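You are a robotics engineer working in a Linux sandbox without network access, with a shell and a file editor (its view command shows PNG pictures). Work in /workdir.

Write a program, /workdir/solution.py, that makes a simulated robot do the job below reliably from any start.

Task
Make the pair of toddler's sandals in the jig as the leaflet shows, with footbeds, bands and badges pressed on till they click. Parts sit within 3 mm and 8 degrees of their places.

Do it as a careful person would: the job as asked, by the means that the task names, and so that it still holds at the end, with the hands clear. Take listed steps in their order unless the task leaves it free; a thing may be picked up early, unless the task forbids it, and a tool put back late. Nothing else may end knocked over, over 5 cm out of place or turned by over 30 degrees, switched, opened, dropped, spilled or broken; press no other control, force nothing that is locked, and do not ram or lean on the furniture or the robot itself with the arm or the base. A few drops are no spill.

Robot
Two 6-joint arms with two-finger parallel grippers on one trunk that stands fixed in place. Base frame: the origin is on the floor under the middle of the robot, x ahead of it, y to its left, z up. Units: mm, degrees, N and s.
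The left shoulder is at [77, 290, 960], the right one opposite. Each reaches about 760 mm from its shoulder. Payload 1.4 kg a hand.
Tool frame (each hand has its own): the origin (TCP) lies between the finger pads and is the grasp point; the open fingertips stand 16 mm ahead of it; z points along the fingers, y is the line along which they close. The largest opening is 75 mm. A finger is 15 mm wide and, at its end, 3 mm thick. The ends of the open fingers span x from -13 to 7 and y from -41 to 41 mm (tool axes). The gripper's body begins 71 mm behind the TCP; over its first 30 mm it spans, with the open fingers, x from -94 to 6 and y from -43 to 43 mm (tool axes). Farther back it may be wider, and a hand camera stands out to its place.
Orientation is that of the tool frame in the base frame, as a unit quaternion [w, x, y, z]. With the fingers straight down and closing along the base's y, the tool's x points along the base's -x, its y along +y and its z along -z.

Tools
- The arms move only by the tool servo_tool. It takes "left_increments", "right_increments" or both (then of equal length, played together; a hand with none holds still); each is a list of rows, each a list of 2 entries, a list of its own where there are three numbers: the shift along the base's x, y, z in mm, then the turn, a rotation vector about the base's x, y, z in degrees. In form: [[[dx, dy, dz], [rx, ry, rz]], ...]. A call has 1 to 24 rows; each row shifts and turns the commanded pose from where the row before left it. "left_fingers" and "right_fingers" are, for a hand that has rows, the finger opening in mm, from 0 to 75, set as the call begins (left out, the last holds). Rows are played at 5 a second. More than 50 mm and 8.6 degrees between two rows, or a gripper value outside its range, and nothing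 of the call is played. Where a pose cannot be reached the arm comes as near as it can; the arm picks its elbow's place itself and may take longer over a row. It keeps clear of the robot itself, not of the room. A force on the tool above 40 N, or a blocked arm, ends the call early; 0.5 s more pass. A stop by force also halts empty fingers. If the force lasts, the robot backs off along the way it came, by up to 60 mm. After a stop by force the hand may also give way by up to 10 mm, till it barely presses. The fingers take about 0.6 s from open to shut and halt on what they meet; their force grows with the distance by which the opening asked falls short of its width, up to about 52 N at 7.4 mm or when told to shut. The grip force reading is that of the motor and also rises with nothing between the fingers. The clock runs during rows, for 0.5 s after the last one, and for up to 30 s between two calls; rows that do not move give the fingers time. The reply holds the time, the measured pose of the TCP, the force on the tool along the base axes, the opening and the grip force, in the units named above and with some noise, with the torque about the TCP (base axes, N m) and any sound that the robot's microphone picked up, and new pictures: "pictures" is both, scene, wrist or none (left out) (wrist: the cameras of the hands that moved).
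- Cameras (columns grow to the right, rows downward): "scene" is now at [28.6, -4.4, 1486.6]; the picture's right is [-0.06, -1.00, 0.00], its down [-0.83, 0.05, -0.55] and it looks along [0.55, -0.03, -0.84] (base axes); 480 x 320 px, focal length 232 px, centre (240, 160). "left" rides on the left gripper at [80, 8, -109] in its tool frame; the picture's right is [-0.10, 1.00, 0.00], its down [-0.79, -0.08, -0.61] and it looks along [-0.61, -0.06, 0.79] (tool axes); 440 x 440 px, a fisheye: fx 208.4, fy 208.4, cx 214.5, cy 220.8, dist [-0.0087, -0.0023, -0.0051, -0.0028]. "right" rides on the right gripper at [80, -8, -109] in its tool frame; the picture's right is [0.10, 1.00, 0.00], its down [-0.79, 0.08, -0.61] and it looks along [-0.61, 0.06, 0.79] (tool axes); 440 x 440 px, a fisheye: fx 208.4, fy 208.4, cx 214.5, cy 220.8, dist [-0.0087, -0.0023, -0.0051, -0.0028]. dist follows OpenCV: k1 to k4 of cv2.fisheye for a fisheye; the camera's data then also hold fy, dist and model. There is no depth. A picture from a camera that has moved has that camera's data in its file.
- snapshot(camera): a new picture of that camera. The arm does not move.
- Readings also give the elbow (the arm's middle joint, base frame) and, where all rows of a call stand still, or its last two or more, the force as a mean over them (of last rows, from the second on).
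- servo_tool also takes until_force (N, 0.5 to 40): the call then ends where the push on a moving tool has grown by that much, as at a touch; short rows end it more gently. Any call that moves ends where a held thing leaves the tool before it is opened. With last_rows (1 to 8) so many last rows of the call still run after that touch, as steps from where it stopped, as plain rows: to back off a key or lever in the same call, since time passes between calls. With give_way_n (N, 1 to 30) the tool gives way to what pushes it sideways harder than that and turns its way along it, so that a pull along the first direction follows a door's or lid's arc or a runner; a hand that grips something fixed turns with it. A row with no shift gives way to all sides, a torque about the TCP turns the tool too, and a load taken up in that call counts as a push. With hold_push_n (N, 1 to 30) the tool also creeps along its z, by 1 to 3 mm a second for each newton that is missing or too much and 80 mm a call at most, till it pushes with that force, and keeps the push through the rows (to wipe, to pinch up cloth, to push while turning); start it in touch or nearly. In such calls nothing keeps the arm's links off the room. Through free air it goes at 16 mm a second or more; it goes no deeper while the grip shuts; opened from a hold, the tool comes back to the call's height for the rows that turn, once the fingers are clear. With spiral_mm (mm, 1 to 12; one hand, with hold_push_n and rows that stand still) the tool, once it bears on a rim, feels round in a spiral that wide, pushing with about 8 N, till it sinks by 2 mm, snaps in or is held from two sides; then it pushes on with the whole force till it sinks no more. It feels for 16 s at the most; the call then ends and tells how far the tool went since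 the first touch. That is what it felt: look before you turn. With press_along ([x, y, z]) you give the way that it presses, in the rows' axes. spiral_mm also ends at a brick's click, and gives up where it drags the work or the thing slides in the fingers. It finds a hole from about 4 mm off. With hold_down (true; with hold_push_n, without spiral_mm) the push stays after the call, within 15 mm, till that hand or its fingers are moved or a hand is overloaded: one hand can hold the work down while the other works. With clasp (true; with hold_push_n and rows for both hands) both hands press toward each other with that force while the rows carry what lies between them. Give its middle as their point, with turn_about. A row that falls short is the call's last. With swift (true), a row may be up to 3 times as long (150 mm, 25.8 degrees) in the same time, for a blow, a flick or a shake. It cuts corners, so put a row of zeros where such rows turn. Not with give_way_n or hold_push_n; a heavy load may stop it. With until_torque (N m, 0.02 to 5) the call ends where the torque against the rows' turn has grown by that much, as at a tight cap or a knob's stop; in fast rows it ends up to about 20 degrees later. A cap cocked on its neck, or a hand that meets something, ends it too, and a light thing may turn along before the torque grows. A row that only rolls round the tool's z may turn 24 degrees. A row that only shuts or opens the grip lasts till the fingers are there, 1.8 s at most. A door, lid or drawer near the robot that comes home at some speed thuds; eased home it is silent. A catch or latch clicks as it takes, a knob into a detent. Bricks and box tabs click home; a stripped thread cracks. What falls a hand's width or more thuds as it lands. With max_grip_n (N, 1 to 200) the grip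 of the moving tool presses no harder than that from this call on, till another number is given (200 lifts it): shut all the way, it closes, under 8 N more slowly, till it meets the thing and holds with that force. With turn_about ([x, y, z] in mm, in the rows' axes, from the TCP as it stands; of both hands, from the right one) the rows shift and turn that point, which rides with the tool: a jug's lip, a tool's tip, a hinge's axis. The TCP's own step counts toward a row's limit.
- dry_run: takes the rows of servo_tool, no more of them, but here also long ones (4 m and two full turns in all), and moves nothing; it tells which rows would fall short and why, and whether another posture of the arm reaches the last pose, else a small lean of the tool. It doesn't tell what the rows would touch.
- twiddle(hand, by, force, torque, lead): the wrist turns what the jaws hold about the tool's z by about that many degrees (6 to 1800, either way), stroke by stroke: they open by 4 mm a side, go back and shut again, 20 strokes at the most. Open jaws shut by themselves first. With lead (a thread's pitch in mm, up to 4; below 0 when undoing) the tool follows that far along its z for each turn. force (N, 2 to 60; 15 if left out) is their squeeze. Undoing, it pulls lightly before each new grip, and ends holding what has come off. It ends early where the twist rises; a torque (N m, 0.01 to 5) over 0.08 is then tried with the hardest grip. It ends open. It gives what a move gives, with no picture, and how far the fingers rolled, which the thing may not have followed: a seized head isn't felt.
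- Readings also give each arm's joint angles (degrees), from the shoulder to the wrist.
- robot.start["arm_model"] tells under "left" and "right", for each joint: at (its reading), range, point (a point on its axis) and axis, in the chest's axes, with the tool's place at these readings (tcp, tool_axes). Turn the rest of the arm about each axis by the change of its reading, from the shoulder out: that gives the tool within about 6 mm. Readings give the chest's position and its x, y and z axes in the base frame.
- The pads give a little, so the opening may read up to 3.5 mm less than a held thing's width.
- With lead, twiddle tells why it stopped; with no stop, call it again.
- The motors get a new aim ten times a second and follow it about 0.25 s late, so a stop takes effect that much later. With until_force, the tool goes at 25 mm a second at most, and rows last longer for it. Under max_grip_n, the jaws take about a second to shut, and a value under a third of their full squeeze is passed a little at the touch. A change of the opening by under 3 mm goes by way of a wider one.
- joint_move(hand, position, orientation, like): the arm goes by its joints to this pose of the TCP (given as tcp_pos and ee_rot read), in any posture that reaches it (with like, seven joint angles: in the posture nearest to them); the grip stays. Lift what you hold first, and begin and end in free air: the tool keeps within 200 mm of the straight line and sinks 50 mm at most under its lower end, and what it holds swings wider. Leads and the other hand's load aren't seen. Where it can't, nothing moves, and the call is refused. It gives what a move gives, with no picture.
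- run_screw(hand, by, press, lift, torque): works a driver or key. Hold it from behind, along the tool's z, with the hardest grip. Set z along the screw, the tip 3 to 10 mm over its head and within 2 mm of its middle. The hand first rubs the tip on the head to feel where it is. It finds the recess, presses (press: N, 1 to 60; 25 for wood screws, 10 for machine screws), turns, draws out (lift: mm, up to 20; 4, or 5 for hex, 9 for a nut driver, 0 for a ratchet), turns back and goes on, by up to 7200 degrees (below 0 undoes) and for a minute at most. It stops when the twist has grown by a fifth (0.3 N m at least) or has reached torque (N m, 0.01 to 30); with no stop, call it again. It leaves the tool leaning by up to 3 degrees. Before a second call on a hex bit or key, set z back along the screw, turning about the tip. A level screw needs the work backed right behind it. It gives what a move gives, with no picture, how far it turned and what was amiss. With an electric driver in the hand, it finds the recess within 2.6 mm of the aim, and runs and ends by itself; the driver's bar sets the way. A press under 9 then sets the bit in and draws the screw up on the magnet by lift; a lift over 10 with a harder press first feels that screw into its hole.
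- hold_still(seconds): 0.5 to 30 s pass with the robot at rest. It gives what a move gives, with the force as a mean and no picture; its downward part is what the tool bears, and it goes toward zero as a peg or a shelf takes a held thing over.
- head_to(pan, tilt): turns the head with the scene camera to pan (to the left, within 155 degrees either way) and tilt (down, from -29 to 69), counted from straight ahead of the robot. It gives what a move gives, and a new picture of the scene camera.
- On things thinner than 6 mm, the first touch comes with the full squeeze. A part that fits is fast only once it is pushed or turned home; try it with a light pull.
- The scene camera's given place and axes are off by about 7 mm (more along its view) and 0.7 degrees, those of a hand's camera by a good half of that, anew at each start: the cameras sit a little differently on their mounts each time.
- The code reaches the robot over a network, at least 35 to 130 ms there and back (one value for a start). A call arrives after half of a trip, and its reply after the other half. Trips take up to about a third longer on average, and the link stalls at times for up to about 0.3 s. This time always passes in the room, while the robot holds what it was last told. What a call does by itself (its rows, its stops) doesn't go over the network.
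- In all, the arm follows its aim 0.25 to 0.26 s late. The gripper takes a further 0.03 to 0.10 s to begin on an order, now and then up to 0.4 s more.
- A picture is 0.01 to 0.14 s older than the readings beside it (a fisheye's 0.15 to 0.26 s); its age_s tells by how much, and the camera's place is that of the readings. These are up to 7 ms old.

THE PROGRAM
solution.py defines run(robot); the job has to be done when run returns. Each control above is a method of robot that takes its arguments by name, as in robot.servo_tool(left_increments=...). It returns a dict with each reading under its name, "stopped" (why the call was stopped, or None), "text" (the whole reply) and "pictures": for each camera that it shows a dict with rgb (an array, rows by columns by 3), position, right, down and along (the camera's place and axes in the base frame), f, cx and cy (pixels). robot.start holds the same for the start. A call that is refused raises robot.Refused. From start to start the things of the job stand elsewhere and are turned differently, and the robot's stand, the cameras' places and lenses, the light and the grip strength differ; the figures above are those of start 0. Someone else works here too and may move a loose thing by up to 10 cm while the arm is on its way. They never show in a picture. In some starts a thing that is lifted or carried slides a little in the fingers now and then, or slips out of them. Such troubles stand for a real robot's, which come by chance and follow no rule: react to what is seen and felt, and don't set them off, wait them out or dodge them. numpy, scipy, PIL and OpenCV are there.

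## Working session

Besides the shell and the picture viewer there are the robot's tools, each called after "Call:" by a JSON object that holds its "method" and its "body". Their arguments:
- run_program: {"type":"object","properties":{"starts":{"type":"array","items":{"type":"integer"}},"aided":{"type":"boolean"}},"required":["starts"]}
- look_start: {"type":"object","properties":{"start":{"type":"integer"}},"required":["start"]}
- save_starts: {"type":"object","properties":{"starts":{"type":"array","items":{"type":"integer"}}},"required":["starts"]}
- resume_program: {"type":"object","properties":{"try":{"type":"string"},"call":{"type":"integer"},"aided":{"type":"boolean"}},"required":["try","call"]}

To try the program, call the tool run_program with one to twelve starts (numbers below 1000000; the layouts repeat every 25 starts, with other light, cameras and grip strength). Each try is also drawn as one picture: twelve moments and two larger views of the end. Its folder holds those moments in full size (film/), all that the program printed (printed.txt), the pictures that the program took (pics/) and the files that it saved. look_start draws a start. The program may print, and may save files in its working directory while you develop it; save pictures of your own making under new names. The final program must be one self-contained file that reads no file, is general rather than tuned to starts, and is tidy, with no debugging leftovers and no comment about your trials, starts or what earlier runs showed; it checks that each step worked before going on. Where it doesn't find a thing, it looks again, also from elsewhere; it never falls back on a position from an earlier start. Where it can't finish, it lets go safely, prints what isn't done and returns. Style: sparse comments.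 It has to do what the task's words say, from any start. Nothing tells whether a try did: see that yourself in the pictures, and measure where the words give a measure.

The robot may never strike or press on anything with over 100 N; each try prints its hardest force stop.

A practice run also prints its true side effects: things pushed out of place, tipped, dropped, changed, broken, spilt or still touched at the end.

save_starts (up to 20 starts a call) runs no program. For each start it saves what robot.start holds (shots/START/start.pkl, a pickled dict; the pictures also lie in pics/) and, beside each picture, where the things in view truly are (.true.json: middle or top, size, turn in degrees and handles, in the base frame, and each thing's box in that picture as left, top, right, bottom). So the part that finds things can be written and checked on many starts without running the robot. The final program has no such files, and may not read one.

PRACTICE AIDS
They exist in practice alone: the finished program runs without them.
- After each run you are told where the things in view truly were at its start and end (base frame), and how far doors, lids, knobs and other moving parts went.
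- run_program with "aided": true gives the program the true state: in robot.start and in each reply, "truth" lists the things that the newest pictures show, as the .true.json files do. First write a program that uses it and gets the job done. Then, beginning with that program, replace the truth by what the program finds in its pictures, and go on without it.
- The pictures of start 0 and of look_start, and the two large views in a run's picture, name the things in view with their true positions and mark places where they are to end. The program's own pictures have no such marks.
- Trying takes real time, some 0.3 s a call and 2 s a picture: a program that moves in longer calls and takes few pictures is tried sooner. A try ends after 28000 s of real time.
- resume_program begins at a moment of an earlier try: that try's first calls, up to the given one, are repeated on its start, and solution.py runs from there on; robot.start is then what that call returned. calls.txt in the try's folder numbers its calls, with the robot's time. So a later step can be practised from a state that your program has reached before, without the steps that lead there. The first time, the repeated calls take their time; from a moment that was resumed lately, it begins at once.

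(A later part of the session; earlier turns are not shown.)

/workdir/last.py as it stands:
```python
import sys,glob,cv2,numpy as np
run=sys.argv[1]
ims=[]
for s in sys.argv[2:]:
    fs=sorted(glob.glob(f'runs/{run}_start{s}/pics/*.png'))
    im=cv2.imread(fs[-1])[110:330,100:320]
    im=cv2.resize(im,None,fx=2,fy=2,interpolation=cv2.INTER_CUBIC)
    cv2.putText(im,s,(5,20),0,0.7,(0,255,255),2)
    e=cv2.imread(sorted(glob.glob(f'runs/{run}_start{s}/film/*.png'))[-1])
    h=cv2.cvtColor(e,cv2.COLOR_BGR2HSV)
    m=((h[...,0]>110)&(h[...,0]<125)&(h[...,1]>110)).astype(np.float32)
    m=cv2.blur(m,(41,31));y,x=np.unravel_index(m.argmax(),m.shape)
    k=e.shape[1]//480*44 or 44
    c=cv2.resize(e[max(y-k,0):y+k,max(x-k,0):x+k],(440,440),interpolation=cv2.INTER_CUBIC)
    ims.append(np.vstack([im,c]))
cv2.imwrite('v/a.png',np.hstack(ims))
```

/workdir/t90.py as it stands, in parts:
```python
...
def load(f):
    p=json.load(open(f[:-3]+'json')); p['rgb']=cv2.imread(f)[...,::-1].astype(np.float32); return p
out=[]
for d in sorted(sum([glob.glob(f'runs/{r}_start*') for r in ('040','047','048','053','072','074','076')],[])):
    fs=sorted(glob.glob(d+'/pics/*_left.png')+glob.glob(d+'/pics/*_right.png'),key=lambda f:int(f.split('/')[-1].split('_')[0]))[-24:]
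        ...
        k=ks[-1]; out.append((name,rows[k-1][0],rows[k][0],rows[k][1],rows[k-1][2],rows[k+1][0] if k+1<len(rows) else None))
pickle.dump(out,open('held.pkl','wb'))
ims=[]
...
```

Call:
{"method": "run_program", "body": {"starts": [573,574,550,551,553,555,557,558,560,562,566,567]}}

```text
start 573: the program ran to its end; ended at 884 s after 466 calls; force stops 0; side effects: none; picture: runs/079_start573/film.png
truly, at the start (base frame, mm): left sandal sole middle [490.0, 135.0, 752.0], turned -95.0 degrees; heel cushion middle [565.0, 418.0, 748.0], turned -164.0 degrees; squeaker middle [358.0, 262.0, 748.0], turned 48.0 degrees; light module middle [436.0, 302.0, 748.0], turned 69.0 degrees; right sandal sole middle [506.0, -249.0, 752.0], turned -85.0 degrees; heel cushion middle [308.0, -319.0, 748.0], turned -45.0 degrees; squeaker middle [478.0, -433.0, 748.0], turned 151.0 degrees; light module middle [552.0, -476.0, 748.0], turned 124.0 degrees; left sandal footbed middle [573.0, 289.0, 747.0], turned 98.0 degrees; orange low sandal band middle [333.0, 121.0, 763.0], turned -30.0 degrees; teal high sandal band middle [291.0, 283.0, 769.0], turned 66.0 degrees; yellow star badge middle [315.0, -81.0, 759.0], turned -90.0 degrees; right sandal footbed middle [510.0, -363.0, 747.0], turned -88.0 degrees; teal low sandal band middle [333.0, -246.0, 763.0], turned -74.0 degrees; orange high sandal band middle [369.0, -405.0, 769.0], turned -138.0 degrees; purple flower badge middle [315.0, -20.0, 759.0], turned -90.0 degrees
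truly, at the end (base frame, mm): left sandal sole middle [492.0, 12.0, 764.0], turned -89.0 degrees; right sandal sole middle [491.0, -112.0, 764.0], turned -90.0 degrees; left sandal footbed middle [492.0, 12.0, 777.0], turned -89.0 degrees; orange low sandal band middle [527.0, 12.0, 796.0], turned 91.0 degrees; teal high sandal band middle [483.0, 11.0, 802.0], turned 91.0 degrees; yellow star badge middle [483.0, 10.0, 832.0], turned -89.0 degrees; right sandal footbed middle [491.0, -112.0, 777.0], turned -90.0 degrees; teal low sandal band middle [526.0, -112.0, 796.0], turned -90.0 degrees; orange high sandal band middle [482.0, -112.0, 802.0], turned -90.0 degrees; purple flower badge middle [482.0, -112.0, 832.0], turned -89.0 degrees; sealer handle middle [330.0, -600.0, 751.0], turned -90.0 degrees; timer module middle [327.0, -700.0, 757.0], turned -90.0 degrees; clamp strip middle [490.0, -577.0, 753.0], turned 0.0 degrees; clamp strip middle [490.0, -625.0, 753.0], turned 0.0 degrees; glass cloth cover middle [490.0, -695.0, 749.0], turned 0.0 degrees
the right arm did not get to its goal: stopped in row 19 (right hand): the held thing left the tool; the commanded pose is now the measured one
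the right high band slipped out
the right high band has been moved
the right high band has been moved
Both sandals are made.

start 574: the program ran to its end; ended at 1085 s after 571 calls; force stops 0; side effects: none; picture: runs/079_start574/film.png
truly, at the start (base frame, mm): left sandal sole middle [555.0, 141.0, 752.0], turned -81.0 degrees; squeaker middle [486.0, 229.0, 748.0], turned -3.0 degrees; light module middle [449.0, 389.0, 748.0], turned -120.0 degrees; right sandal sole middle [621.0, -214.0, 752.0], turned 102.0 degrees; heel cushion middle [453.0, -452.0, 748.0], turned -1.0 degrees; squeaker middle [400.0, -330.0, 748.0], turned -119.0 degrees; light module middle [388.0, -475.0, 748.0], turned 144.0 degrees; left sandal footbed middle [606.0, 288.0, 747.0], turned -72.0 degrees; orange low sandal band middle [401.0, 197.0, 763.0], turned 111.0 degrees; teal high sandal band middle [574.0, 427.0, 769.0], turned -142.0 degrees; yellow star badge middle [415.0, -81.0, 759.0], turned -90.0 degrees; right sandal footbed middle [598.0, -417.0, 747.0], turned -164.0 degrees; teal low sandal band middle [407.0, -201.0, 763.0], turned -146.0 degrees; orange high sandal band middle [736.0, -431.0, 769.0], turned -44.0 degrees; purple flower badge middle [415.0, -20.0, 759.0], turned -90.0 degrees
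truly, at the end (base frame, mm): left sandal sole middle [592.0, 11.0, 764.0], turned -90.0 degrees; right sandal sole middle [591.0, -112.0, 764.0], turned -90.0 degrees; left sandal footbed middle [592.0, 11.0, 777.0], turned -90.0 degrees; orange low sandal band middle [626.0, 11.0, 796.0], turned 90.0 degrees; teal high sandal band middle [582.0, 11.0, 802.0], turned -91.0 degrees; yellow star badge middle [582.0, 10.0, 832.0], turned -91.0 degrees; right sandal footbed middle [591.0, -112.0, 777.0], turned -90.0 degrees; teal low sandal band middle [625.0, -112.0, 796.0], turned -90.0 degrees; orange high sandal band middle [581.0, -112.0, 802.0], turned 91.0 degrees; purple flower badge middle [581.0, -112.0, 832.0], turned -90.0 degrees; sealer handle middle [430.0, -600.0, 751.0], turned -90.0 degrees; timer module middle [427.0, -700.0, 757.0], turned -90.0 degrees; clamp strip middle [590.0, -577.0, 753.0], turned 0.0 degrees
the left heel cushion needs another grasp
the left low band has been moved
the left low band is not where it was
that is the right high band
Both sandals are made.

start 550: the program ran to its end; ended at 1101 s after 621 calls; force stops 0; side effects: none; picture: runs/079_start550/film.png
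truly, at the start (base frame, mm): left sandal sole middle [569.0, 181.0, 752.0], turned 168.0 degrees; heel cushion middle [512.0, 305.0, 748.0], turned 174.0 degrees; squeaker middle [522.0, 436.0, 748.0], turned 86.0 degrees; light module middle [494.0, 354.0, 748.0], turned 108.0 degrees; right sandal sole middle [646.0, -227.0, 752.0], turned -88.0 degrees; heel cushion middle [618.0, -489.0, 748.0], turned 21.0 degrees; squeaker middle [480.0, -554.0, 748.0], turned -153.0 degrees; light module middle [494.0, -264.0, 748.0], turned -105.0 degrees; left sandal footbed middle [772.0, 322.0, 747.0], turned 175.0 degrees; orange low sandal band middle [415.0, 266.0, 763.0], turned -148.0 degrees; teal high sandal band middle [404.0, 137.0, 769.0], turned 52.0 degrees; yellow star badge middle [415.0, -81.0, 759.0], turned -90.0 degrees; right sandal footbed middle [639.0, -360.0, 747.0], turned -117.0 degrees; teal low sandal band middle [476.0, -439.0, 763.0], turned 18.0 degrees; orange high sandal band middle [405.0, -235.0, 769.0], turned 75.0 degrees; purple flower badge middle [415.0, -20.0, 759.0], turned -90.0 degrees
truly, at the end (base frame, mm): left sandal sole middle [591.0, 12.0, 764.0], turned -90.0 degrees; right sandal sole middle [591.0, -112.0, 764.0], turned -90.0 degrees; left sandal footbed middle [591.0, 12.0, 777.0], turned -90.0 degrees; orange low sandal band middle [626.0, 13.0, 796.0], turned -89.0 degrees; teal high sandal band middle [582.0, 12.0, 802.0], turned 90.0 degrees; yellow star badge middle [582.0, 11.0, 832.0], turned -90.0 degrees; right sandal footbed middle [591.0, -112.0, 777.0], turned -90.0 degrees; teal low sandal band middle [625.0, -112.0, 796.0], turned 90.0 degrees; orange high sandal band middle [581.0, -112.0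, 802.0], turned 90.0 degrees; purple flower badge middle [581.0, -112.0, 832.0], turned -91.0 degrees; sealer handle middle [430.0, -600.0, 751.0], turned -90.0 degrees; timer module middle [427.0, -700.0, 757.0], turned -90.0 degrees; clamp strip middle [590.0, -577.0, 753.0], turned 0.0 degrees
the left footbed sits badly in the fingers
Both sandals are made.

start 551: the program ran to its end; ended at 925 s after 511 calls; force stops 0; side effects: none; picture: runs/079_start551/film.png
truly, at the start (base frame, mm): left sandal sole middle [513.0, 429.0, 752.0], turned 102.0 degrees; heel cushion middle [443.0, 563.0, 748.0], turned 20.0 degrees; squeaker middle [637.0, 397.0, 748.0], turned -105.0 degrees; light module middle [679.0, 683.0, 748.0], turned 120.0 degrees; right sandal sole middle [504.0, 45.0, 752.0], turned -90.0 degrees; heel cushion middle [389.0, -223.0, 748.0], turned 87.0 degrees; squeaker middle [588.0, 118.0, 748.0], turned -4.0 degrees; light module middle [361.0, 35.0, 748.0], turned -86.0 degrees; left sandal footbed middle [600.0, 555.0, 747.0], turned -86.0 degrees; orange low sandal band middle [315.0, 561.0, 763.0], turned 150.0 degrees; teal high sandal band middle [293.0, 390.0, 769.0], turned -54.0 degrees; yellow star badge middle [315.0, 219.0, 759.0], turned -90.0 degrees; right sandal footbed middle [408.0, -87.0, 747.0], turned -102.0 degrees; teal low sandal band middle [325.0, 116.0, 763.0], turned -51.0 degrees; orange high sandal band middle [650.0, -54.0, 769.0], turned -56.0 degrees; purple flower badge middle [315.0, 280.0, 759.0], turned -90.0 degrees
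truly, at the end (base frame, mm): left sandal sole middle [492.0, 311.0, 764.0], turned -90.0 degrees; right sandal sole middle [492.0, 188.0, 764.0], turned -90.0 degrees; left sandal footbed middle [492.0, 311.0, 777.0], turned -90.0 degrees; orange low sandal band middle [527.0, 311.0, 796.0], turned 90.0 degrees; teal high sandal band middle [483.0, 311.0, 802.0], turned -90.0 degrees; yellow star badge middle [483.0, 310.0, 832.0], turned -90.0 degrees; right sandal footbed middle [492.0, 188.0, 777.0], turned -90.0 degrees; teal low sandal band middle [526.0, 188.0, 796.0], turned -90.0 degrees; orange high sandal band middle [482.0, 188.0, 802.0], turned -90.0 degrees; purple flower badge middle [482.0, 188.0, 832.0], turned -91.0 degrees; spare sealer arm middle [300.0, -662.0, 776.0], turned -90.0 degrees; timer module middle [327.0, -400.0, 757.0], turned -90.0 degrees; insulating bar middle [390.0, -660.0, 765.0], turned -90.0 degrees; sealer handle middle [330.0, -300.0, 751.0], turned -90.0 degrees; glass cloth cover middle [490.0, -395.0, 749.0], turned 0.0 degrees; clamp strip middle [490.0, -325.0, 753.0], turned 0.0 degrees
the left light module needs another grasp
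the left squeaker needs another grasp
Both sandals are made.

start 553: the program ran to its end; ended at 721 s after 393 calls; force stops 0; side effects: none; picture: runs/079_start553/film.png
truly, at the start (base frame, mm): left sandal sole middle [493.0, 107.0, 752.0], turned 91.0 degrees; squeaker middle [509.0, 358.0, 748.0], turned -180.0 degrees; light module middle [373.0, 282.0, 748.0], turned -67.0 degrees; right sandal sole middle [500.0, -294.0, 752.0], turned -83.0 degrees; heel cushion middle [283.0, -420.0, 748.0], turned 2.0 degrees; squeaker middle [356.0, -370.0, 748.0], turned -104.0 degrees; light module middle [350.0, -444.0, 748.0], turned -102.0 degrees; left sandal footbed middle [509.0, 225.0, 747.0], turned -96.0 degrees; orange low sandal band middle [295.0, 234.0, 763.0], turned -46.0 degrees; teal high sandal band middle [295.0, 368.0, 769.0], turned -20.0 degrees; yellow star badge middle [265.0, -131.0, 759.0], turned -90.0 degrees; right sandal footbed middle [522.0, -439.0, 747.0], turned -117.0 degrees; teal low sandal band middle [327.0, -285.0, 763.0], turned 139.0 degrees; orange high sandal band middle [238.0, -225.0, 769.0], turned -72.0 degrees; purple flower badge middle [265.0, -70.0, 759.0], turned -90.0 degrees
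truly, at the end (base frame, mm): left sandal sole middle [441.0, -38.0, 764.0], turned -90.0 degrees; right sandal sole middle [442.0, -163.0, 764.0], turned -89.0 degrees; left sandal footbed middle [441.0, -38.0, 777.0], turned -90.0 degrees; orange low sandal band middle [475.0, -38.0, 796.0], turned -90.0 degrees; teal high sandal band middle [431.0, -38.0, 802.0], turned -90.0 degrees; right sandal footbed middle [442.0, -163.0, 777.0], turned -89.0 degrees; teal low sandal band middle [477.0, -162.0, 796.0], turned 90.0 degrees; orange high sandal band middle [433.0, -163.0, 802.0], turned -89.0 degrees; purple flower badge middle [433.0, -163.0, 832.0], turned -87.0 degrees; sealer handle middle [280.0, -650.0, 751.0], turned -90.0 degrees; timer module middle [277.0, -750.0, 757.0], turned -90.0 degrees; clamp strip middle [440.0, -627.0, 753.0], turned 0.0 degrees; clamp strip middle [440.0, -675.0, 753.0], turned 0.0 degrees; glass cloth cover middle [440.0, -745.0, 749.0], turned 0.0 degrees
Both sandals are made.

start 555: the program ran to its end; ended at 1005 s after 525 calls; force stops 0; side effects: none; picture: runs/079_start555/film.png
truly, at the start (base frame, mm): left sandal sole middle [735.0, 394.0, 752.0], turned 88.0 degrees; heel cushion middle [486.0, 382.0, 748.0], turned -8.0 degrees; squeaker middle [391.0, 232.0, 748.0], turned -13.0 degrees; light module middle [375.0, 400.0, 748.0], turned 103.0 degrees; right sandal sole middle [534.0, -196.0, 752.0], turned -87.0 degrees; heel cushion middle [364.0, -323.0, 748.0], turned 77.0 degrees; squeaker middle [368.0, -427.0, 748.0], turned -30.0 degrees; light module middle [336.0, -227.0, 748.0], turned -26.0 degrees; left sandal footbed middle [574.0, 271.0, 747.0], turned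 96.0 degrees; orange low sandal band middle [376.0, 155.0, 763.0], turned 137.0 degrees; teal high sandal band middle [495.0, 160.0, 769.0], turned 115.0 degrees; yellow star badge middle [365.0, -31.0, 759.0], turned -90.0 degrees; right sandal footbed middle [600.0, -325.0, 747.0], turned -88.0 degrees; teal low sandal band middle [423.0, -446.0, 763.0], turned 110.0 degrees; orange high sandal band middle [573.0, -439.0, 769.0], turned -139.0 degrees; purple flower badge middle [365.0, 30.0, 759.0], turned -90.0 degrees
truly, at the end (base frame, mm): left sandal sole middle [542.0, 61.0, 764.0], turned -90.0 degrees; right sandal sole middle [541.0, -62.0, 764.0], turned -90.0 degrees; left sandal footbed middle [542.0, 61.0, 777.0], turned -89.0 degrees; orange low sandal band middle [577.0, 61.0, 796.0], turned 90.0 degrees; teal high sandal band middle [533.0, 61.0, 802.0], turned 90.0 degrees; yellow star badge middle [533.0, 60.0, 832.0], turned -91.0 degrees; right sandal footbed middle [541.0, -62.0, 777.0], turned -90.0 degrees; teal low sandal band middle [576.0, -62.0, 796.0], turned 89.0 degrees; orange high sandal band middle [532.0, -62.0, 802.0], turned -90.0 degrees; sealer handle middle [380.0, -550.0, 751.0], turned -90.0 degrees; timer module middle [377.0, -650.0, 757.0], turned -90.0 degrees; clamp strip middle [540.0, -527.0, 753.0], turned 0.0 degrees; clamp strip middle [540.0, -575.0, 753.0], turned 0.0 degrees; glass cloth cover middle [540.0, -645.0, 749.0], turned 0.0 degrees
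the left sole slipped out
the left arm did not get to its goal: stopped in row 13 (left hand): the held thing left the tool; the commanded pose is now the measured one
the left sole slipped out
Both sandals are made.

start 557: the program ran to its end; ended at 1003 s after 514 calls; force stops 0; side effects: none; picture: runs/079_start557/film.png
truly, at the start (base frame, mm): left sandal sole middle [206.0, 135.0, 752.0], turned 8.0 degrees; heel cushion middle [255.0, 284.0, 748.0], turned -93.0 degrees; squeaker middle [416.0, 252.0, 748.0], turned -61.0 degrees; light module middle [344.0, 71.0, 748.0], turned -38.0 degrees; right sandal sole middle [345.0, -291.0, 752.0], turned 97.0 degrees; heel cushion middle [489.0, -499.0, 748.0], turned -88.0 degrees; squeaker middle [584.0, -438.0, 748.0], turned -9.0 degrees; light module middle [533.0, -353.0, 748.0], turned -83.0 degrees; left sandal footbed middle [388.0, 155.0, 747.0], turned 98.0 degrees; orange low sandal band middle [537.0, -57.0, 763.0], turned 83.0 degrees; teal high sandal band middle [240.0, 355.0, 769.0], turned 124.0 degrees; yellow star badge middle [215.0, -131.0, 759.0], turned -90.0 degrees; right sandal footbed middle [342.0, -428.0, 747.0], turned -84.0 degrees; teal low sandal band middle [223.0, -542.0, 763.0], turned 139.0 degrees; orange high sandal band middle [202.0, -267.0, 769.0], turned -59.0 degrees; purple flower badge middle [215.0, -70.0, 759.0], turned -90.0 degrees
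truly, at the end (base frame, mm): left sandal sole middle [391.0, -38.0, 764.0], turned -90.0 degrees; right sandal sole middle [391.0, -162.0, 764.0], turned -90.0 degrees; left sandal footbed middle [391.0, -38.0, 777.0], turned -90.0 degrees; orange low sandal band middle [426.0, -38.0, 796.0], turned 90.0 degrees; teal high sandal band middle [382.0, -38.0, 802.0], turned 90.0 degrees; yellow star badge middle [382.0, -39.0, 832.0], turned -91.0 degrees; right sandal footbed middle [391.0, -162.0, 777.0], turned -90.0 degrees; teal low sandal band middle [426.0, -162.0, 796.0], turned -90.0 degrees; orange high sandal band middle [382.0, -162.0, 802.0], turned -90.0 degrees; purple flower badge middle [382.0, -162.0, 832.0], turned -90.0 degrees; sealer handle middle [230.0, -650.0, 751.0], turned -90.0 degrees; clamp strip middle [390.0, -627.0, 753.0], turned 0.0 degrees; timer module middle [227.0, -750.0, 757.0], turned -90.0 degrees; clamp strip middle [390.0, -675.0, 753.0], turned 0.0 degrees; glass cloth cover middle [390.0, -745.0, 749.0], turned 0.0 degrees
the left star badge is not where it was
the left star badge is not where it was
the left star badge is not where it was
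Both sandals are made.

start 558: the program ran to its end; ended at 829 s after 466 calls; force stops 0; side effects: none; picture: runs/079_start558/film.png
truly, at the start (base frame, mm): left sandal sole middle [532.0, 149.0, 752.0], turned -93.0 degrees; heel cushion middle [679.0, 67.0, 748.0], turned 138.0 degrees; squeaker middle [431.0, 276.0, 748.0], turned 59.0 degrees; light module middle [352.0, 311.0, 748.0], turned -22.0 degrees; right sandal sole middle [512.0, -229.0, 752.0], turned -89.0 degrees; heel cushion middle [387.0, -217.0, 748.0], turned 144.0 degrees; squeaker middle [341.0, -447.0, 748.0], turned -29.0 degrees; light module middle [508.0, -419.0, 748.0], turned 44.0 degrees; left sandal footbed middle [616.0, 279.0, 747.0], turned -115.0 degrees; orange low sandal band middle [392.0, 132.0, 763.0], turned -172.0 degrees; teal high sandal band middle [653.0, 409.0, 769.0], turned 66.0 degrees; yellow star badge middle [365.0, -81.0, 759.0], turned -90.0 degrees; right sandal footbed middle [569.0, -334.0, 747.0], turned 85.0 degrees; teal low sandal band middle [664.0, -512.0, 763.0], turned -178.0 degrees; orange high sandal band middle [409.0, -375.0, 769.0], turned -132.0 degrees; purple flower badge middle [365.0, -20.0, 759.0], turned -90.0 degrees
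truly, at the end (base frame, mm): left sandal sole middle [541.0, 12.0, 764.0], turned -90.0 degrees; right sandal sole middle [541.0, -112.0, 764.0], turned -90.0 degrees; left sandal footbed middle [541.0, 12.0, 777.0], turned -90.0 degrees; orange low sandal band middle [576.0, 12.0, 796.0], turned 91.0 degrees; teal high sandal band middle [532.0, 12.0, 802.0], turned -90.0 degrees; right sandal footbed middle [541.0, -112.0, 777.0], turned -90.0 degrees; teal low sandal band middle [576.0, -112.0, 796.0], turned 90.0 degrees; orange high sandal band middle [532.0, -112.0, 802.0], turned -90.0 degrees; purple flower badge middle [532.0, -112.0, 832.0], turned -89.0 degrees; sealer handle middle [380.0, -600.0, 751.0], turned -90.0 degrees; timer module middle [377.0, -700.0, 757.0], turned -90.0 degrees; clamp strip middle [540.0, -577.0, 753.0], turned 0.0 degrees; clamp strip middle [540.0, -625.0, 753.0], turned 0.0 degrees
the left high band needs another grasp
Both sandals are made.

start 560: the program ran to its end; ended at 857 s after 469 calls; force stops 0; side effects: none; picture: runs/079_start560/film.png
truly, at the start (base frame, mm): left sandal sole middle [444.0, 189.0, 752.0], turned 128.0 degrees; heel cushion middle [668.0, 391.0, 748.0], turned -151.0 degrees; squeaker middle [238.0, 163.0, 748.0], turned 78.0 degrees; light module middle [479.0, 413.0, 748.0], turned 55.0 degrees; right sandal sole middle [449.0, -226.0, 752.0], turned -105.0 degrees; heel cushion middle [294.0, -436.0, 748.0], turned -88.0 degrees; squeaker middle [255.0, -358.0, 748.0], turned 22.0 degrees; light module middle [310.0, -125.0, 748.0], turned 138.0 degrees; left sandal footbed middle [323.0, 404.0, 747.0], turned -83.0 degrees; orange low sandal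 band middle [311.0, 234.0, 763.0], turned -104.0 degrees; teal high sandal band middle [537.0, 358.0, 769.0], turned -113.0 degrees; yellow star badge middle [265.0, -31.0, 759.0], turned -90.0 degrees; right sandal footbed middle [672.0, -364.0, 747.0], turned -11.0 degrees; teal low sandal band middle [291.0, -260.0, 763.0], turned 135.0 degrees; orange high sandal band middle [372.0, -385.0, 769.0], turned -131.0 degrees; purple flower badge middle [265.0, 30.0, 759.0], turned -90.0 degrees
truly, at the end (base frame, mm): left sandal sole middle [442.0, 62.0, 764.0], turned -90.0 degrees; right sandal sole middle [441.0, -62.0, 764.0], turned -90.0 degrees; left sandal footbed middle [442.0, 62.0, 777.0], turned -90.0 degrees; orange low sandal band middle [477.0, 62.0, 796.0], turned -90.0 degrees; teal high sandal band middle [433.0, 62.0, 802.0], turned -90.0 degrees; yellow star badge middle [433.0, 61.0, 832.0], turned -88.0 degrees; right sandal footbed middle [441.0, -62.0, 777.0], turned -90.0 degrees; teal low sandal band middle [476.0, -61.0, 796.0], turned 89.0 degrees; orange high sandal band middle [432.0, -62.0, 802.0], turned -90.0 degrees; purple flower badge middle [432.0, -62.0, 832.0], turned -88.0 degrees; sealer handle middle [280.0, -550.0, 751.0], turned -90.0 degrees; timer module middle [277.0, -650.0, 757.0], turned -90.0 degrees; clamp strip middle [440.0, -527.0, 753.0], turned 0.0 degrees; clamp strip middle [440.0, -575.0, 753.0], turned 0.0 degrees; glass cloth cover middle [440.0, -645.0, 749.0], turned 0.0 degrees
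the left arm did not get to its goal: stopped in row 9 (left hand): the held thing left the tool; the commanded pose is now the measured one
the left sole slipped out
the left heel cushion needs another grasp
Both sandals are made.

start 562: the program ran to its end; ended at 770 s after 426 calls; force stops 0; side effects: none; picture: runs/079_start562/film.png
truly, at the start (base frame, mm): left sandal sole middle [515.0, 138.0, 752.0], turned -92.0 degrees; heel cushion middle [646.0, 335.0, 748.0], turned 46.0 degrees; squeaker middle [317.0, 369.0, 748.0], turned 131.0 degrees; light module middle [654.0, 282.0, 748.0], turned -42.0 degrees; right sandal sole middle [468.0, -253.0, 752.0], turned 86.0 degrees; heel cushion middle [588.0, -478.0, 748.0], turned 38.0 degrees; squeaker middle [562.0, -433.0, 748.0], turned -156.0 degrees; light module middle [606.0, -283.0, 748.0], turned 29.0 degrees; left sandal footbed middle [464.0, 284.0, 747.0], turned -95.0 degrees; orange low sandal band middle [300.0, 248.0, 763.0], turned -128.0 degrees; teal high sandal band middle [536.0, 384.0, 769.0], turned 108.0 degrees; yellow star badge middle [315.0, -81.0, 759.0], turned -90.0 degrees; right sandal footbed middle [511.0, -353.0, 747.0], turned -90.0 degrees; teal low sandal band middle [314.0, -200.0, 763.0], turned 48.0 degrees; orange high sandal band middle [307.0, -357.0, 769.0], turned -35.0 degrees; purple flower badge middle [315.0, -20.0, 759.0], turned -90.0 degrees
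truly, at the end (base frame, mm): left sandal sole middle [492.0, 11.0, 764.0], turned -90.0 degrees; right sandal sole middle [492.0, -111.0, 764.0], turned -90.0 degrees; left sandal footbed middle [492.0, 11.0, 777.0], turned -90.0 degrees; orange low sandal band middle [526.0, 11.0, 796.0], turned -90.0 degrees; teal high sandal band middle [482.0, 11.0, 802.0], turned 90.0 degrees; yellow star badge middle [482.0, 10.0, 832.0], turned -92.0 degrees; right sandal footbed middle [492.0, -111.0, 777.0], turned -90.0 degrees; teal low sandal band middle [526.0, -112.0, 796.0], turned 90.0 degrees; orange high sandal band middle [482.0, -111.0, 802.0], turned -90.0 degrees; purple flower badge middle [482.0, -111.0, 832.0], turned -91.0 degrees; sealer handle middle [330.0, -600.0, 751.0], turned -90.0 degrees; timer module middle [327.0, -700.0, 757.0], turned -90.0 degrees; clamp strip middle [490.0, -577.0, 753.0], turned 0.0 degrees; clamp strip middle [490.0, -625.0, 753.0], turned 0.0 degrees; glass cloth cover middle [490.0, -695.0, 749.0], turned 0.0 degrees
Both sandals are made.

start 566: the program ran to its end; ended at 1002 s after 539 calls; force stops 0; side effects: none; picture: runs/079_start566/film.png
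truly, at the start (base frame, mm): left sandal sole middle [231.0, 72.0, 752.0], turned 179.0 degrees; heel cushion middle [257.0, 284.0, 748.0], turned -3.0 degrees; squeaker middle [305.0, 33.0, 748.0], turned -76.0 degrees; light module middle [637.0, 185.0, 748.0], turned 121.0 degrees; right sandal sole middle [458.0, -286.0, 752.0], turned -88.0 degrees; heel cushion middle [554.0, -534.0, 748.0], turned -64.0 degrees; squeaker middle [329.0, -426.0, 748.0], turned -21.0 degrees; light module middle [312.0, -259.0, 748.0], turned 4.0 degrees; left sandal footbed middle [502.0, 197.0, 747.0], turned -98.0 degrees; orange low sandal band middle [524.0, 83.0, 763.0], turned 41.0 degrees; teal high sandal band middle [291.0, 218.0, 769.0], turned 8.0 degrees; yellow star badge middle [265.0, -131.0, 759.0], turned -90.0 degrees; right sandal footbed middle [493.0, -443.0, 747.0], turned -87.0 degrees; teal low sandal band middle [357.0, -534.0, 763.0], turned -79.0 degrees; orange high sandal band middle [254.0, -234.0, 769.0], turned 66.0 degrees; purple flower badge middle [265.0, -70.0, 759.0], turned -90.0 degrees
truly, at the end (base frame, mm): left sandal sole middle [441.0, -38.0, 764.0], turned -89.0 degrees; right sandal sole middle [442.0, -162.0, 764.0], turned -90.0 degrees; left sandal footbed middle [441.0, -38.0, 777.0], turned -89.0 degrees; orange low sandal band middle [475.0, -37.0, 796.0], turned 91.0 degrees; teal high sandal band middle [431.0, -38.0, 802.0], turned 91.0 degrees; yellow star badge middle [431.0, -39.0, 832.0], turned -88.0 degrees; right sandal footbed middle [442.0, -162.0, 777.0], turned -91.0 degrees; teal low sandal band middle [476.0, -162.0, 796.0], turned -91.0 degrees; orange high sandal band middle [432.0, -162.0,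 802.0], turned 89.0 degrees; purple flower badge middle [432.0, -162.0, 832.0], turned -90.0 degrees; sealer handle middle [280.0, -650.0, 751.0], turned -90.0 degrees; timer module middle [277.0, -750.0, 757.0], turned -90.0 degrees; clamp strip middle [440.0, -627.0, 753.0], turned 0.0 degrees; clamp strip middle [440.0, -675.0, 753.0], turned 0.0 degrees; glass cloth cover middle [440.0, -745.0, 749.0], turned 0.0 degrees
the left arm did not get to its goal: out of reach
the right arm did not get to its goal: stopped in row 8 (right hand): the held thing left the tool; the commanded pose is now the measured one
the right sole slipped out
the left squeaker is not home
the left squeaker is not where it was
Both sandals are made.

start 567: the program ran to its end; ended at 813 s after 448 calls; force stops 0; side effects: none; picture: runs/079_start567/film.png
truly, at the start (base frame, mm): left sandal sole middle [459.0, 198.0, 752.0], turned 94.0 degrees; heel cushion middle [311.0, 355.0, 748.0], turned -1.0 degrees; squeaker middle [308.0, 450.0, 748.0], turned 80.0 degrees; light module middle [583.0, 452.0, 748.0], turned 88.0 degrees; right sandal sole middle [465.0, -201.0, 752.0], turned 83.0 degrees; heel cushion middle [469.0, -444.0, 748.0], turned 145.0 degrees; squeaker middle [307.0, -364.0, 748.0], turned 129.0 degrees; light module middle [602.0, -328.0, 748.0], turned 70.0 degrees; left sandal footbed middle [512.0, 324.0, 747.0], turned -105.0 degrees; orange low sandal band middle [288.0, 130.0, 763.0], turned -118.0 degrees; teal high sandal band middle [247.0, 263.0, 769.0], turned -84.0 degrees; yellow star badge middle [265.0, -31.0, 759.0], turned -90.0 degrees; right sandal footbed middle [450.0, -311.0, 747.0], turned -92.0 degrees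; teal low sandal band middle [366.0, -457.0, 763.0], turned -96.0 degrees; orange high sandal band middle [657.0, -417.0, 769.0], turned 55.0 degrees; purple flower badge middle [265.0, 30.0, 759.0], turned -90.0 degrees
truly, at the end (base frame, mm): left sandal sole middle [441.0, 62.0, 764.0], turned -89.0 degrees; right sandal sole middle [442.0, -63.0, 764.0], turned -89.0 degrees; left sandal footbed middle [441.0, 62.0, 777.0], turned -89.0 degrees; orange low sandal band middle [476.0, 62.0, 796.0], turned -89.0 degrees; teal high sandal band middle [432.0, 62.0, 802.0], turned -89.0 degrees; yellow star badge middle [432.0, 61.0, 832.0], turned -89.0 degrees; right sandal footbed middle [442.0, -63.0, 777.0], turned -90.0 degrees; teal low sandal band middle [477.0, -62.0, 796.0], turned -90.0 degrees; orange high sandal band middle [433.0, -63.0, 802.0], turned 90.0 degrees; purple flower badge middle [433.0, -63.0, 832.0], turned -89.0 degrees; sealer handle middle [280.0, -550.0, 751.0], turned -90.0 degrees; timer module middle [277.0, -650.0, 757.0], turned -90.0 degrees; clamp strip middle [440.0, -527.0, 753.0], turned 0.0 degrees; clamp strip middle [440.0, -575.0, 753.0], turned 0.0 degrees; glass cloth cover middle [440.0, -645.0, 749.0], turned 0.0 degrees
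Both sandals are made.
```

```bash
cd /workdir && python3 last.py 079 553 555 558 && cp v/a.png v/b.png && cat hid.py && python3 hid.py 079 573 574 550 551 553 555 557 558 560 562 566 567
```

```text
import sys,glob,cv2,numpy as np,pickle
run=sys.argv[1]; ims=[]
for s in sys.argv[2:]:
    fs=sorted(glob.glob(f'runs/{run}_start{s}/pics/*t.png'))
    hits=[]
    for k,f in enumerate(fs):
        im=cv2.imread(f); h=cv2.cvtColor(im,cv2.COLOR_BGR2HSV)[130:235,170:260].astype(int)
        H,S,V=h[...,0],h[...,1],h[...,2]
        red=((H<5)|(H>174))&(S>130); white=(S<60)&(V>130)
        if red.sum()>250 and white.sum()>1200: hits.append(k)
    ends=[k for k in hits if not any(k<j<=k+3 for j in hits)]
    print(s,[fs[k][-13:] for k in ends])
    for k in (ends+ends)[:2] if len(ends)<2 else ends[-2:]:
        im=cv2.resize(cv2.imread(fs[k])[110:290,125:305],None,fx=1.75,fy=1.75,interpolation=cv2.INTER_CUBIC);cv2.putText(im,s,(5,20),0,0.7,(0,255,255),2);ims.append(im)
while len(ims)%6:ims.append(ims[0]*0)
cv2.imwrite('v/a.png',np.vstack([np.hstack(ims[i:i+6]) for i in range(0,len(ims),6)]))
573 ['/207_left.png', '283_right.png']
574 ['358_right.png']
550 ['/284_left.png', '360_right.png', '/451_left.png']
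551 ['/282_left.png', '/363_left.png']
553 ['/210_left.png', '276_right.png']
555 ['/302_left.png', '372_right.png']
557 ['/217_left.png', '309_right.png']
558 ['/168_left.png', '/208_left.png', '279_right.png']
560 ['/243_left.png', '317_right.png']
562 ['/229_left.png', '297_right.png']
566 ['/347_left.png', '414_right.png']
567 ['/231_left.png', '309_right.png']
```

View /workdir/v/b.png

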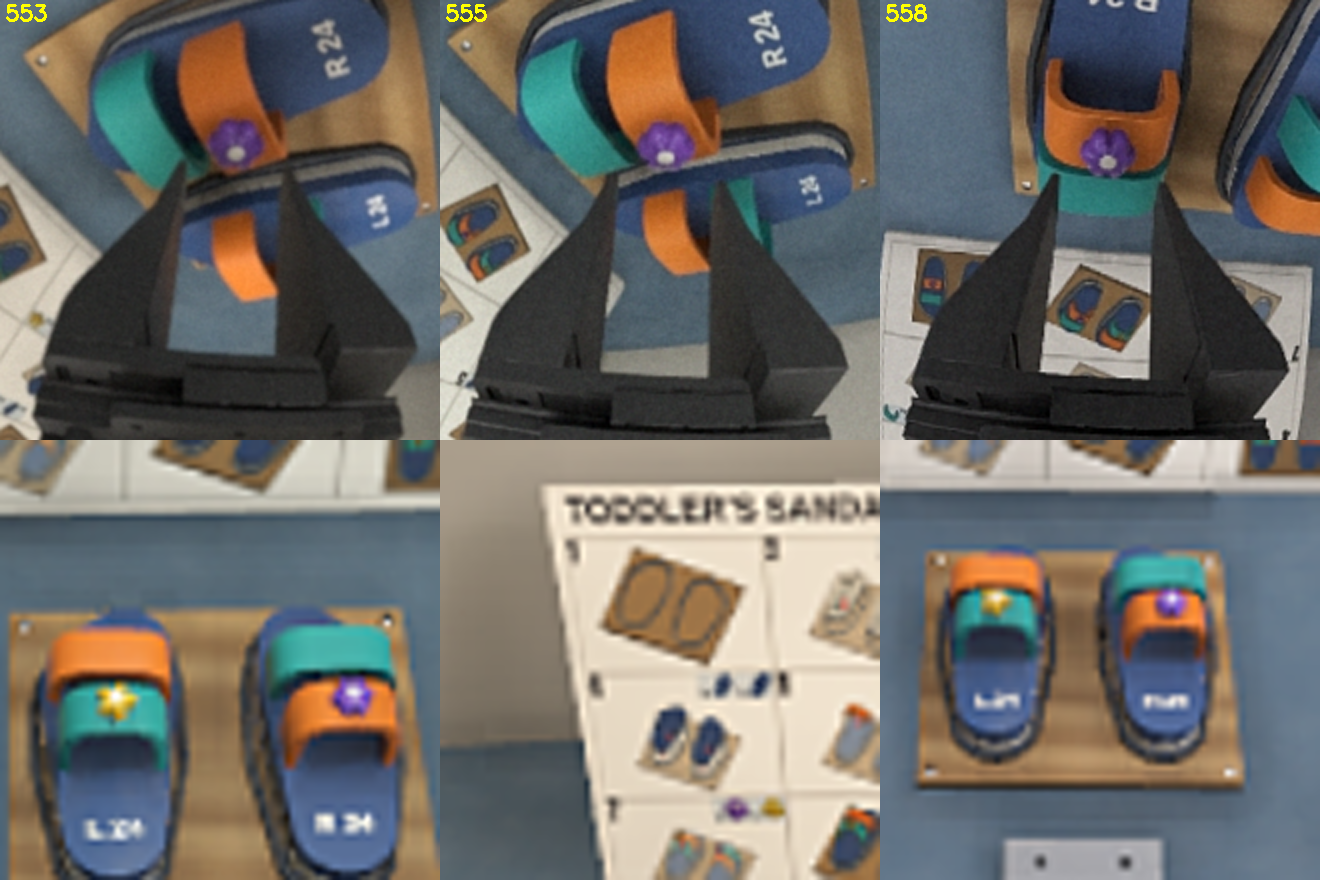

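View /workdir/v/a.png

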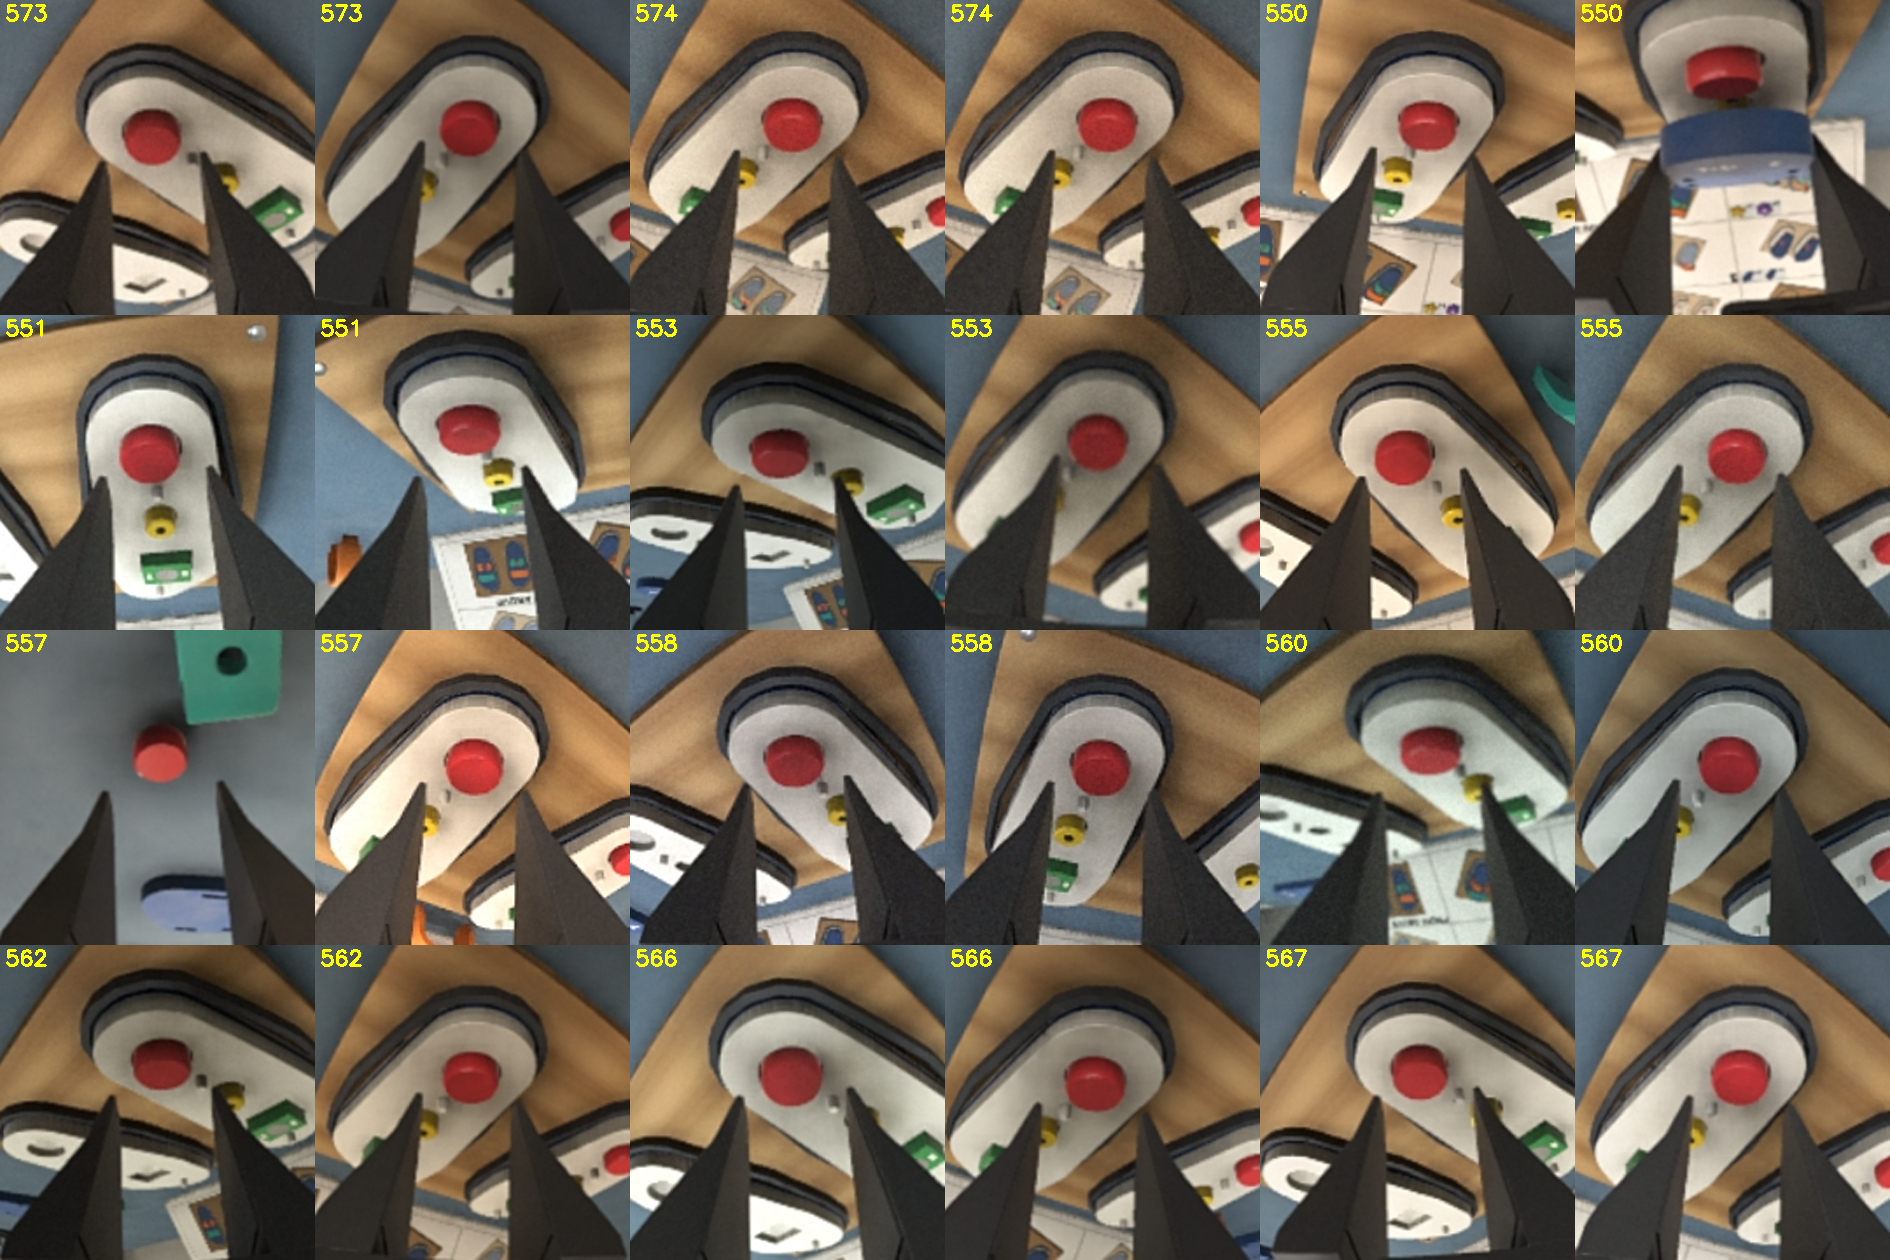

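```bash
cd /workdir && sed "s/('040','047','048','053','072','074','076')/('079',)/; s/held.pkl/held79.pkl/" t90.py > t95.py && python3 t95.py && python3 - <<'E'
import pickle,cv2,numpy as np,glob
rows=pickle.load(open('held79.pkl','rb')); ims=[]
for name,tag in (('star','553'),('star','558'),('flower','555')):
    r=[r for r in rows if r[0]==name and 'start'+tag in r[2]]
    if not r: print('none',name,tag); continue
    im=cv2.resize(cv2.imread(r[0][2])[158:248,168:258],(360,360),interpolation=cv2.INTER_CUBIC); cv2.putText(im,tag,(5,20),0,.7,(0,255,255),2); ims.append(im)
fs=sorted(glob.glob('runs/079_start566/pics/*_left.png')); k=fs.index('runs/079_start566/pics/347_left.png')
for f in fs[k-2:k]+[fs[k+3]]:
    im=cv2.resize(cv2.imread(f)[120:300,150:330],(360,360),interpolation=cv2.INTER_CUBIC); cv2.putText(im,'566 '+f[-12:-9],(5,20),0,.7,(0,255,255),2); ims.append(im)
while len(ims)%3: ims.append(ims[0]*0)
cv2.imwrite('v/a.png',np.vstack([np.hstack(ims[i:i+3]) for i in range(0,len(ims),3)]))
E
cmp solution.py sol_final_079.py && cmp solution.py runs/079_start567/solution.py && echo final-ok; grep -n "open(\|truth\|pickle\|\.load(" solution.py; grep -n "print(" solution.py
```

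```text
runs/079_start550 star none
23
final-ok
2068:                print(trouble)
2077:                print(trouble)
2102:                    print(trouble)
2112:        print(trouble)
2115:    print('Not fitted: ' + (', '.join(left) or 'everything') if left or not worker.pieces else 'Both sandals are made.')
```

View /workdir/v/a.png

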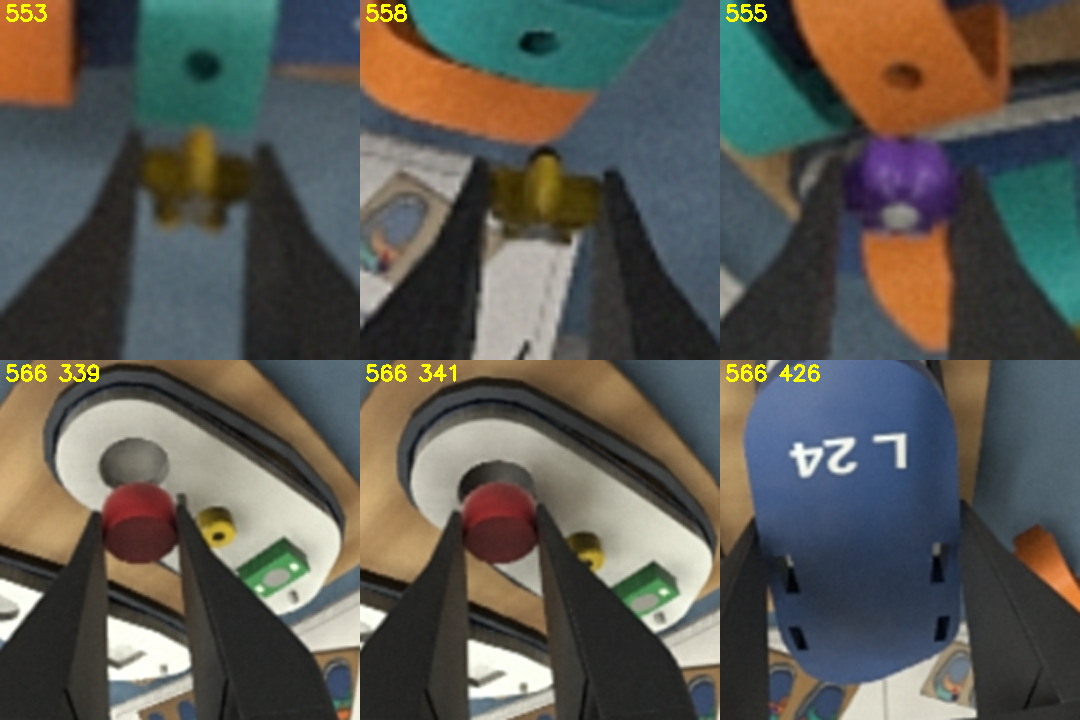

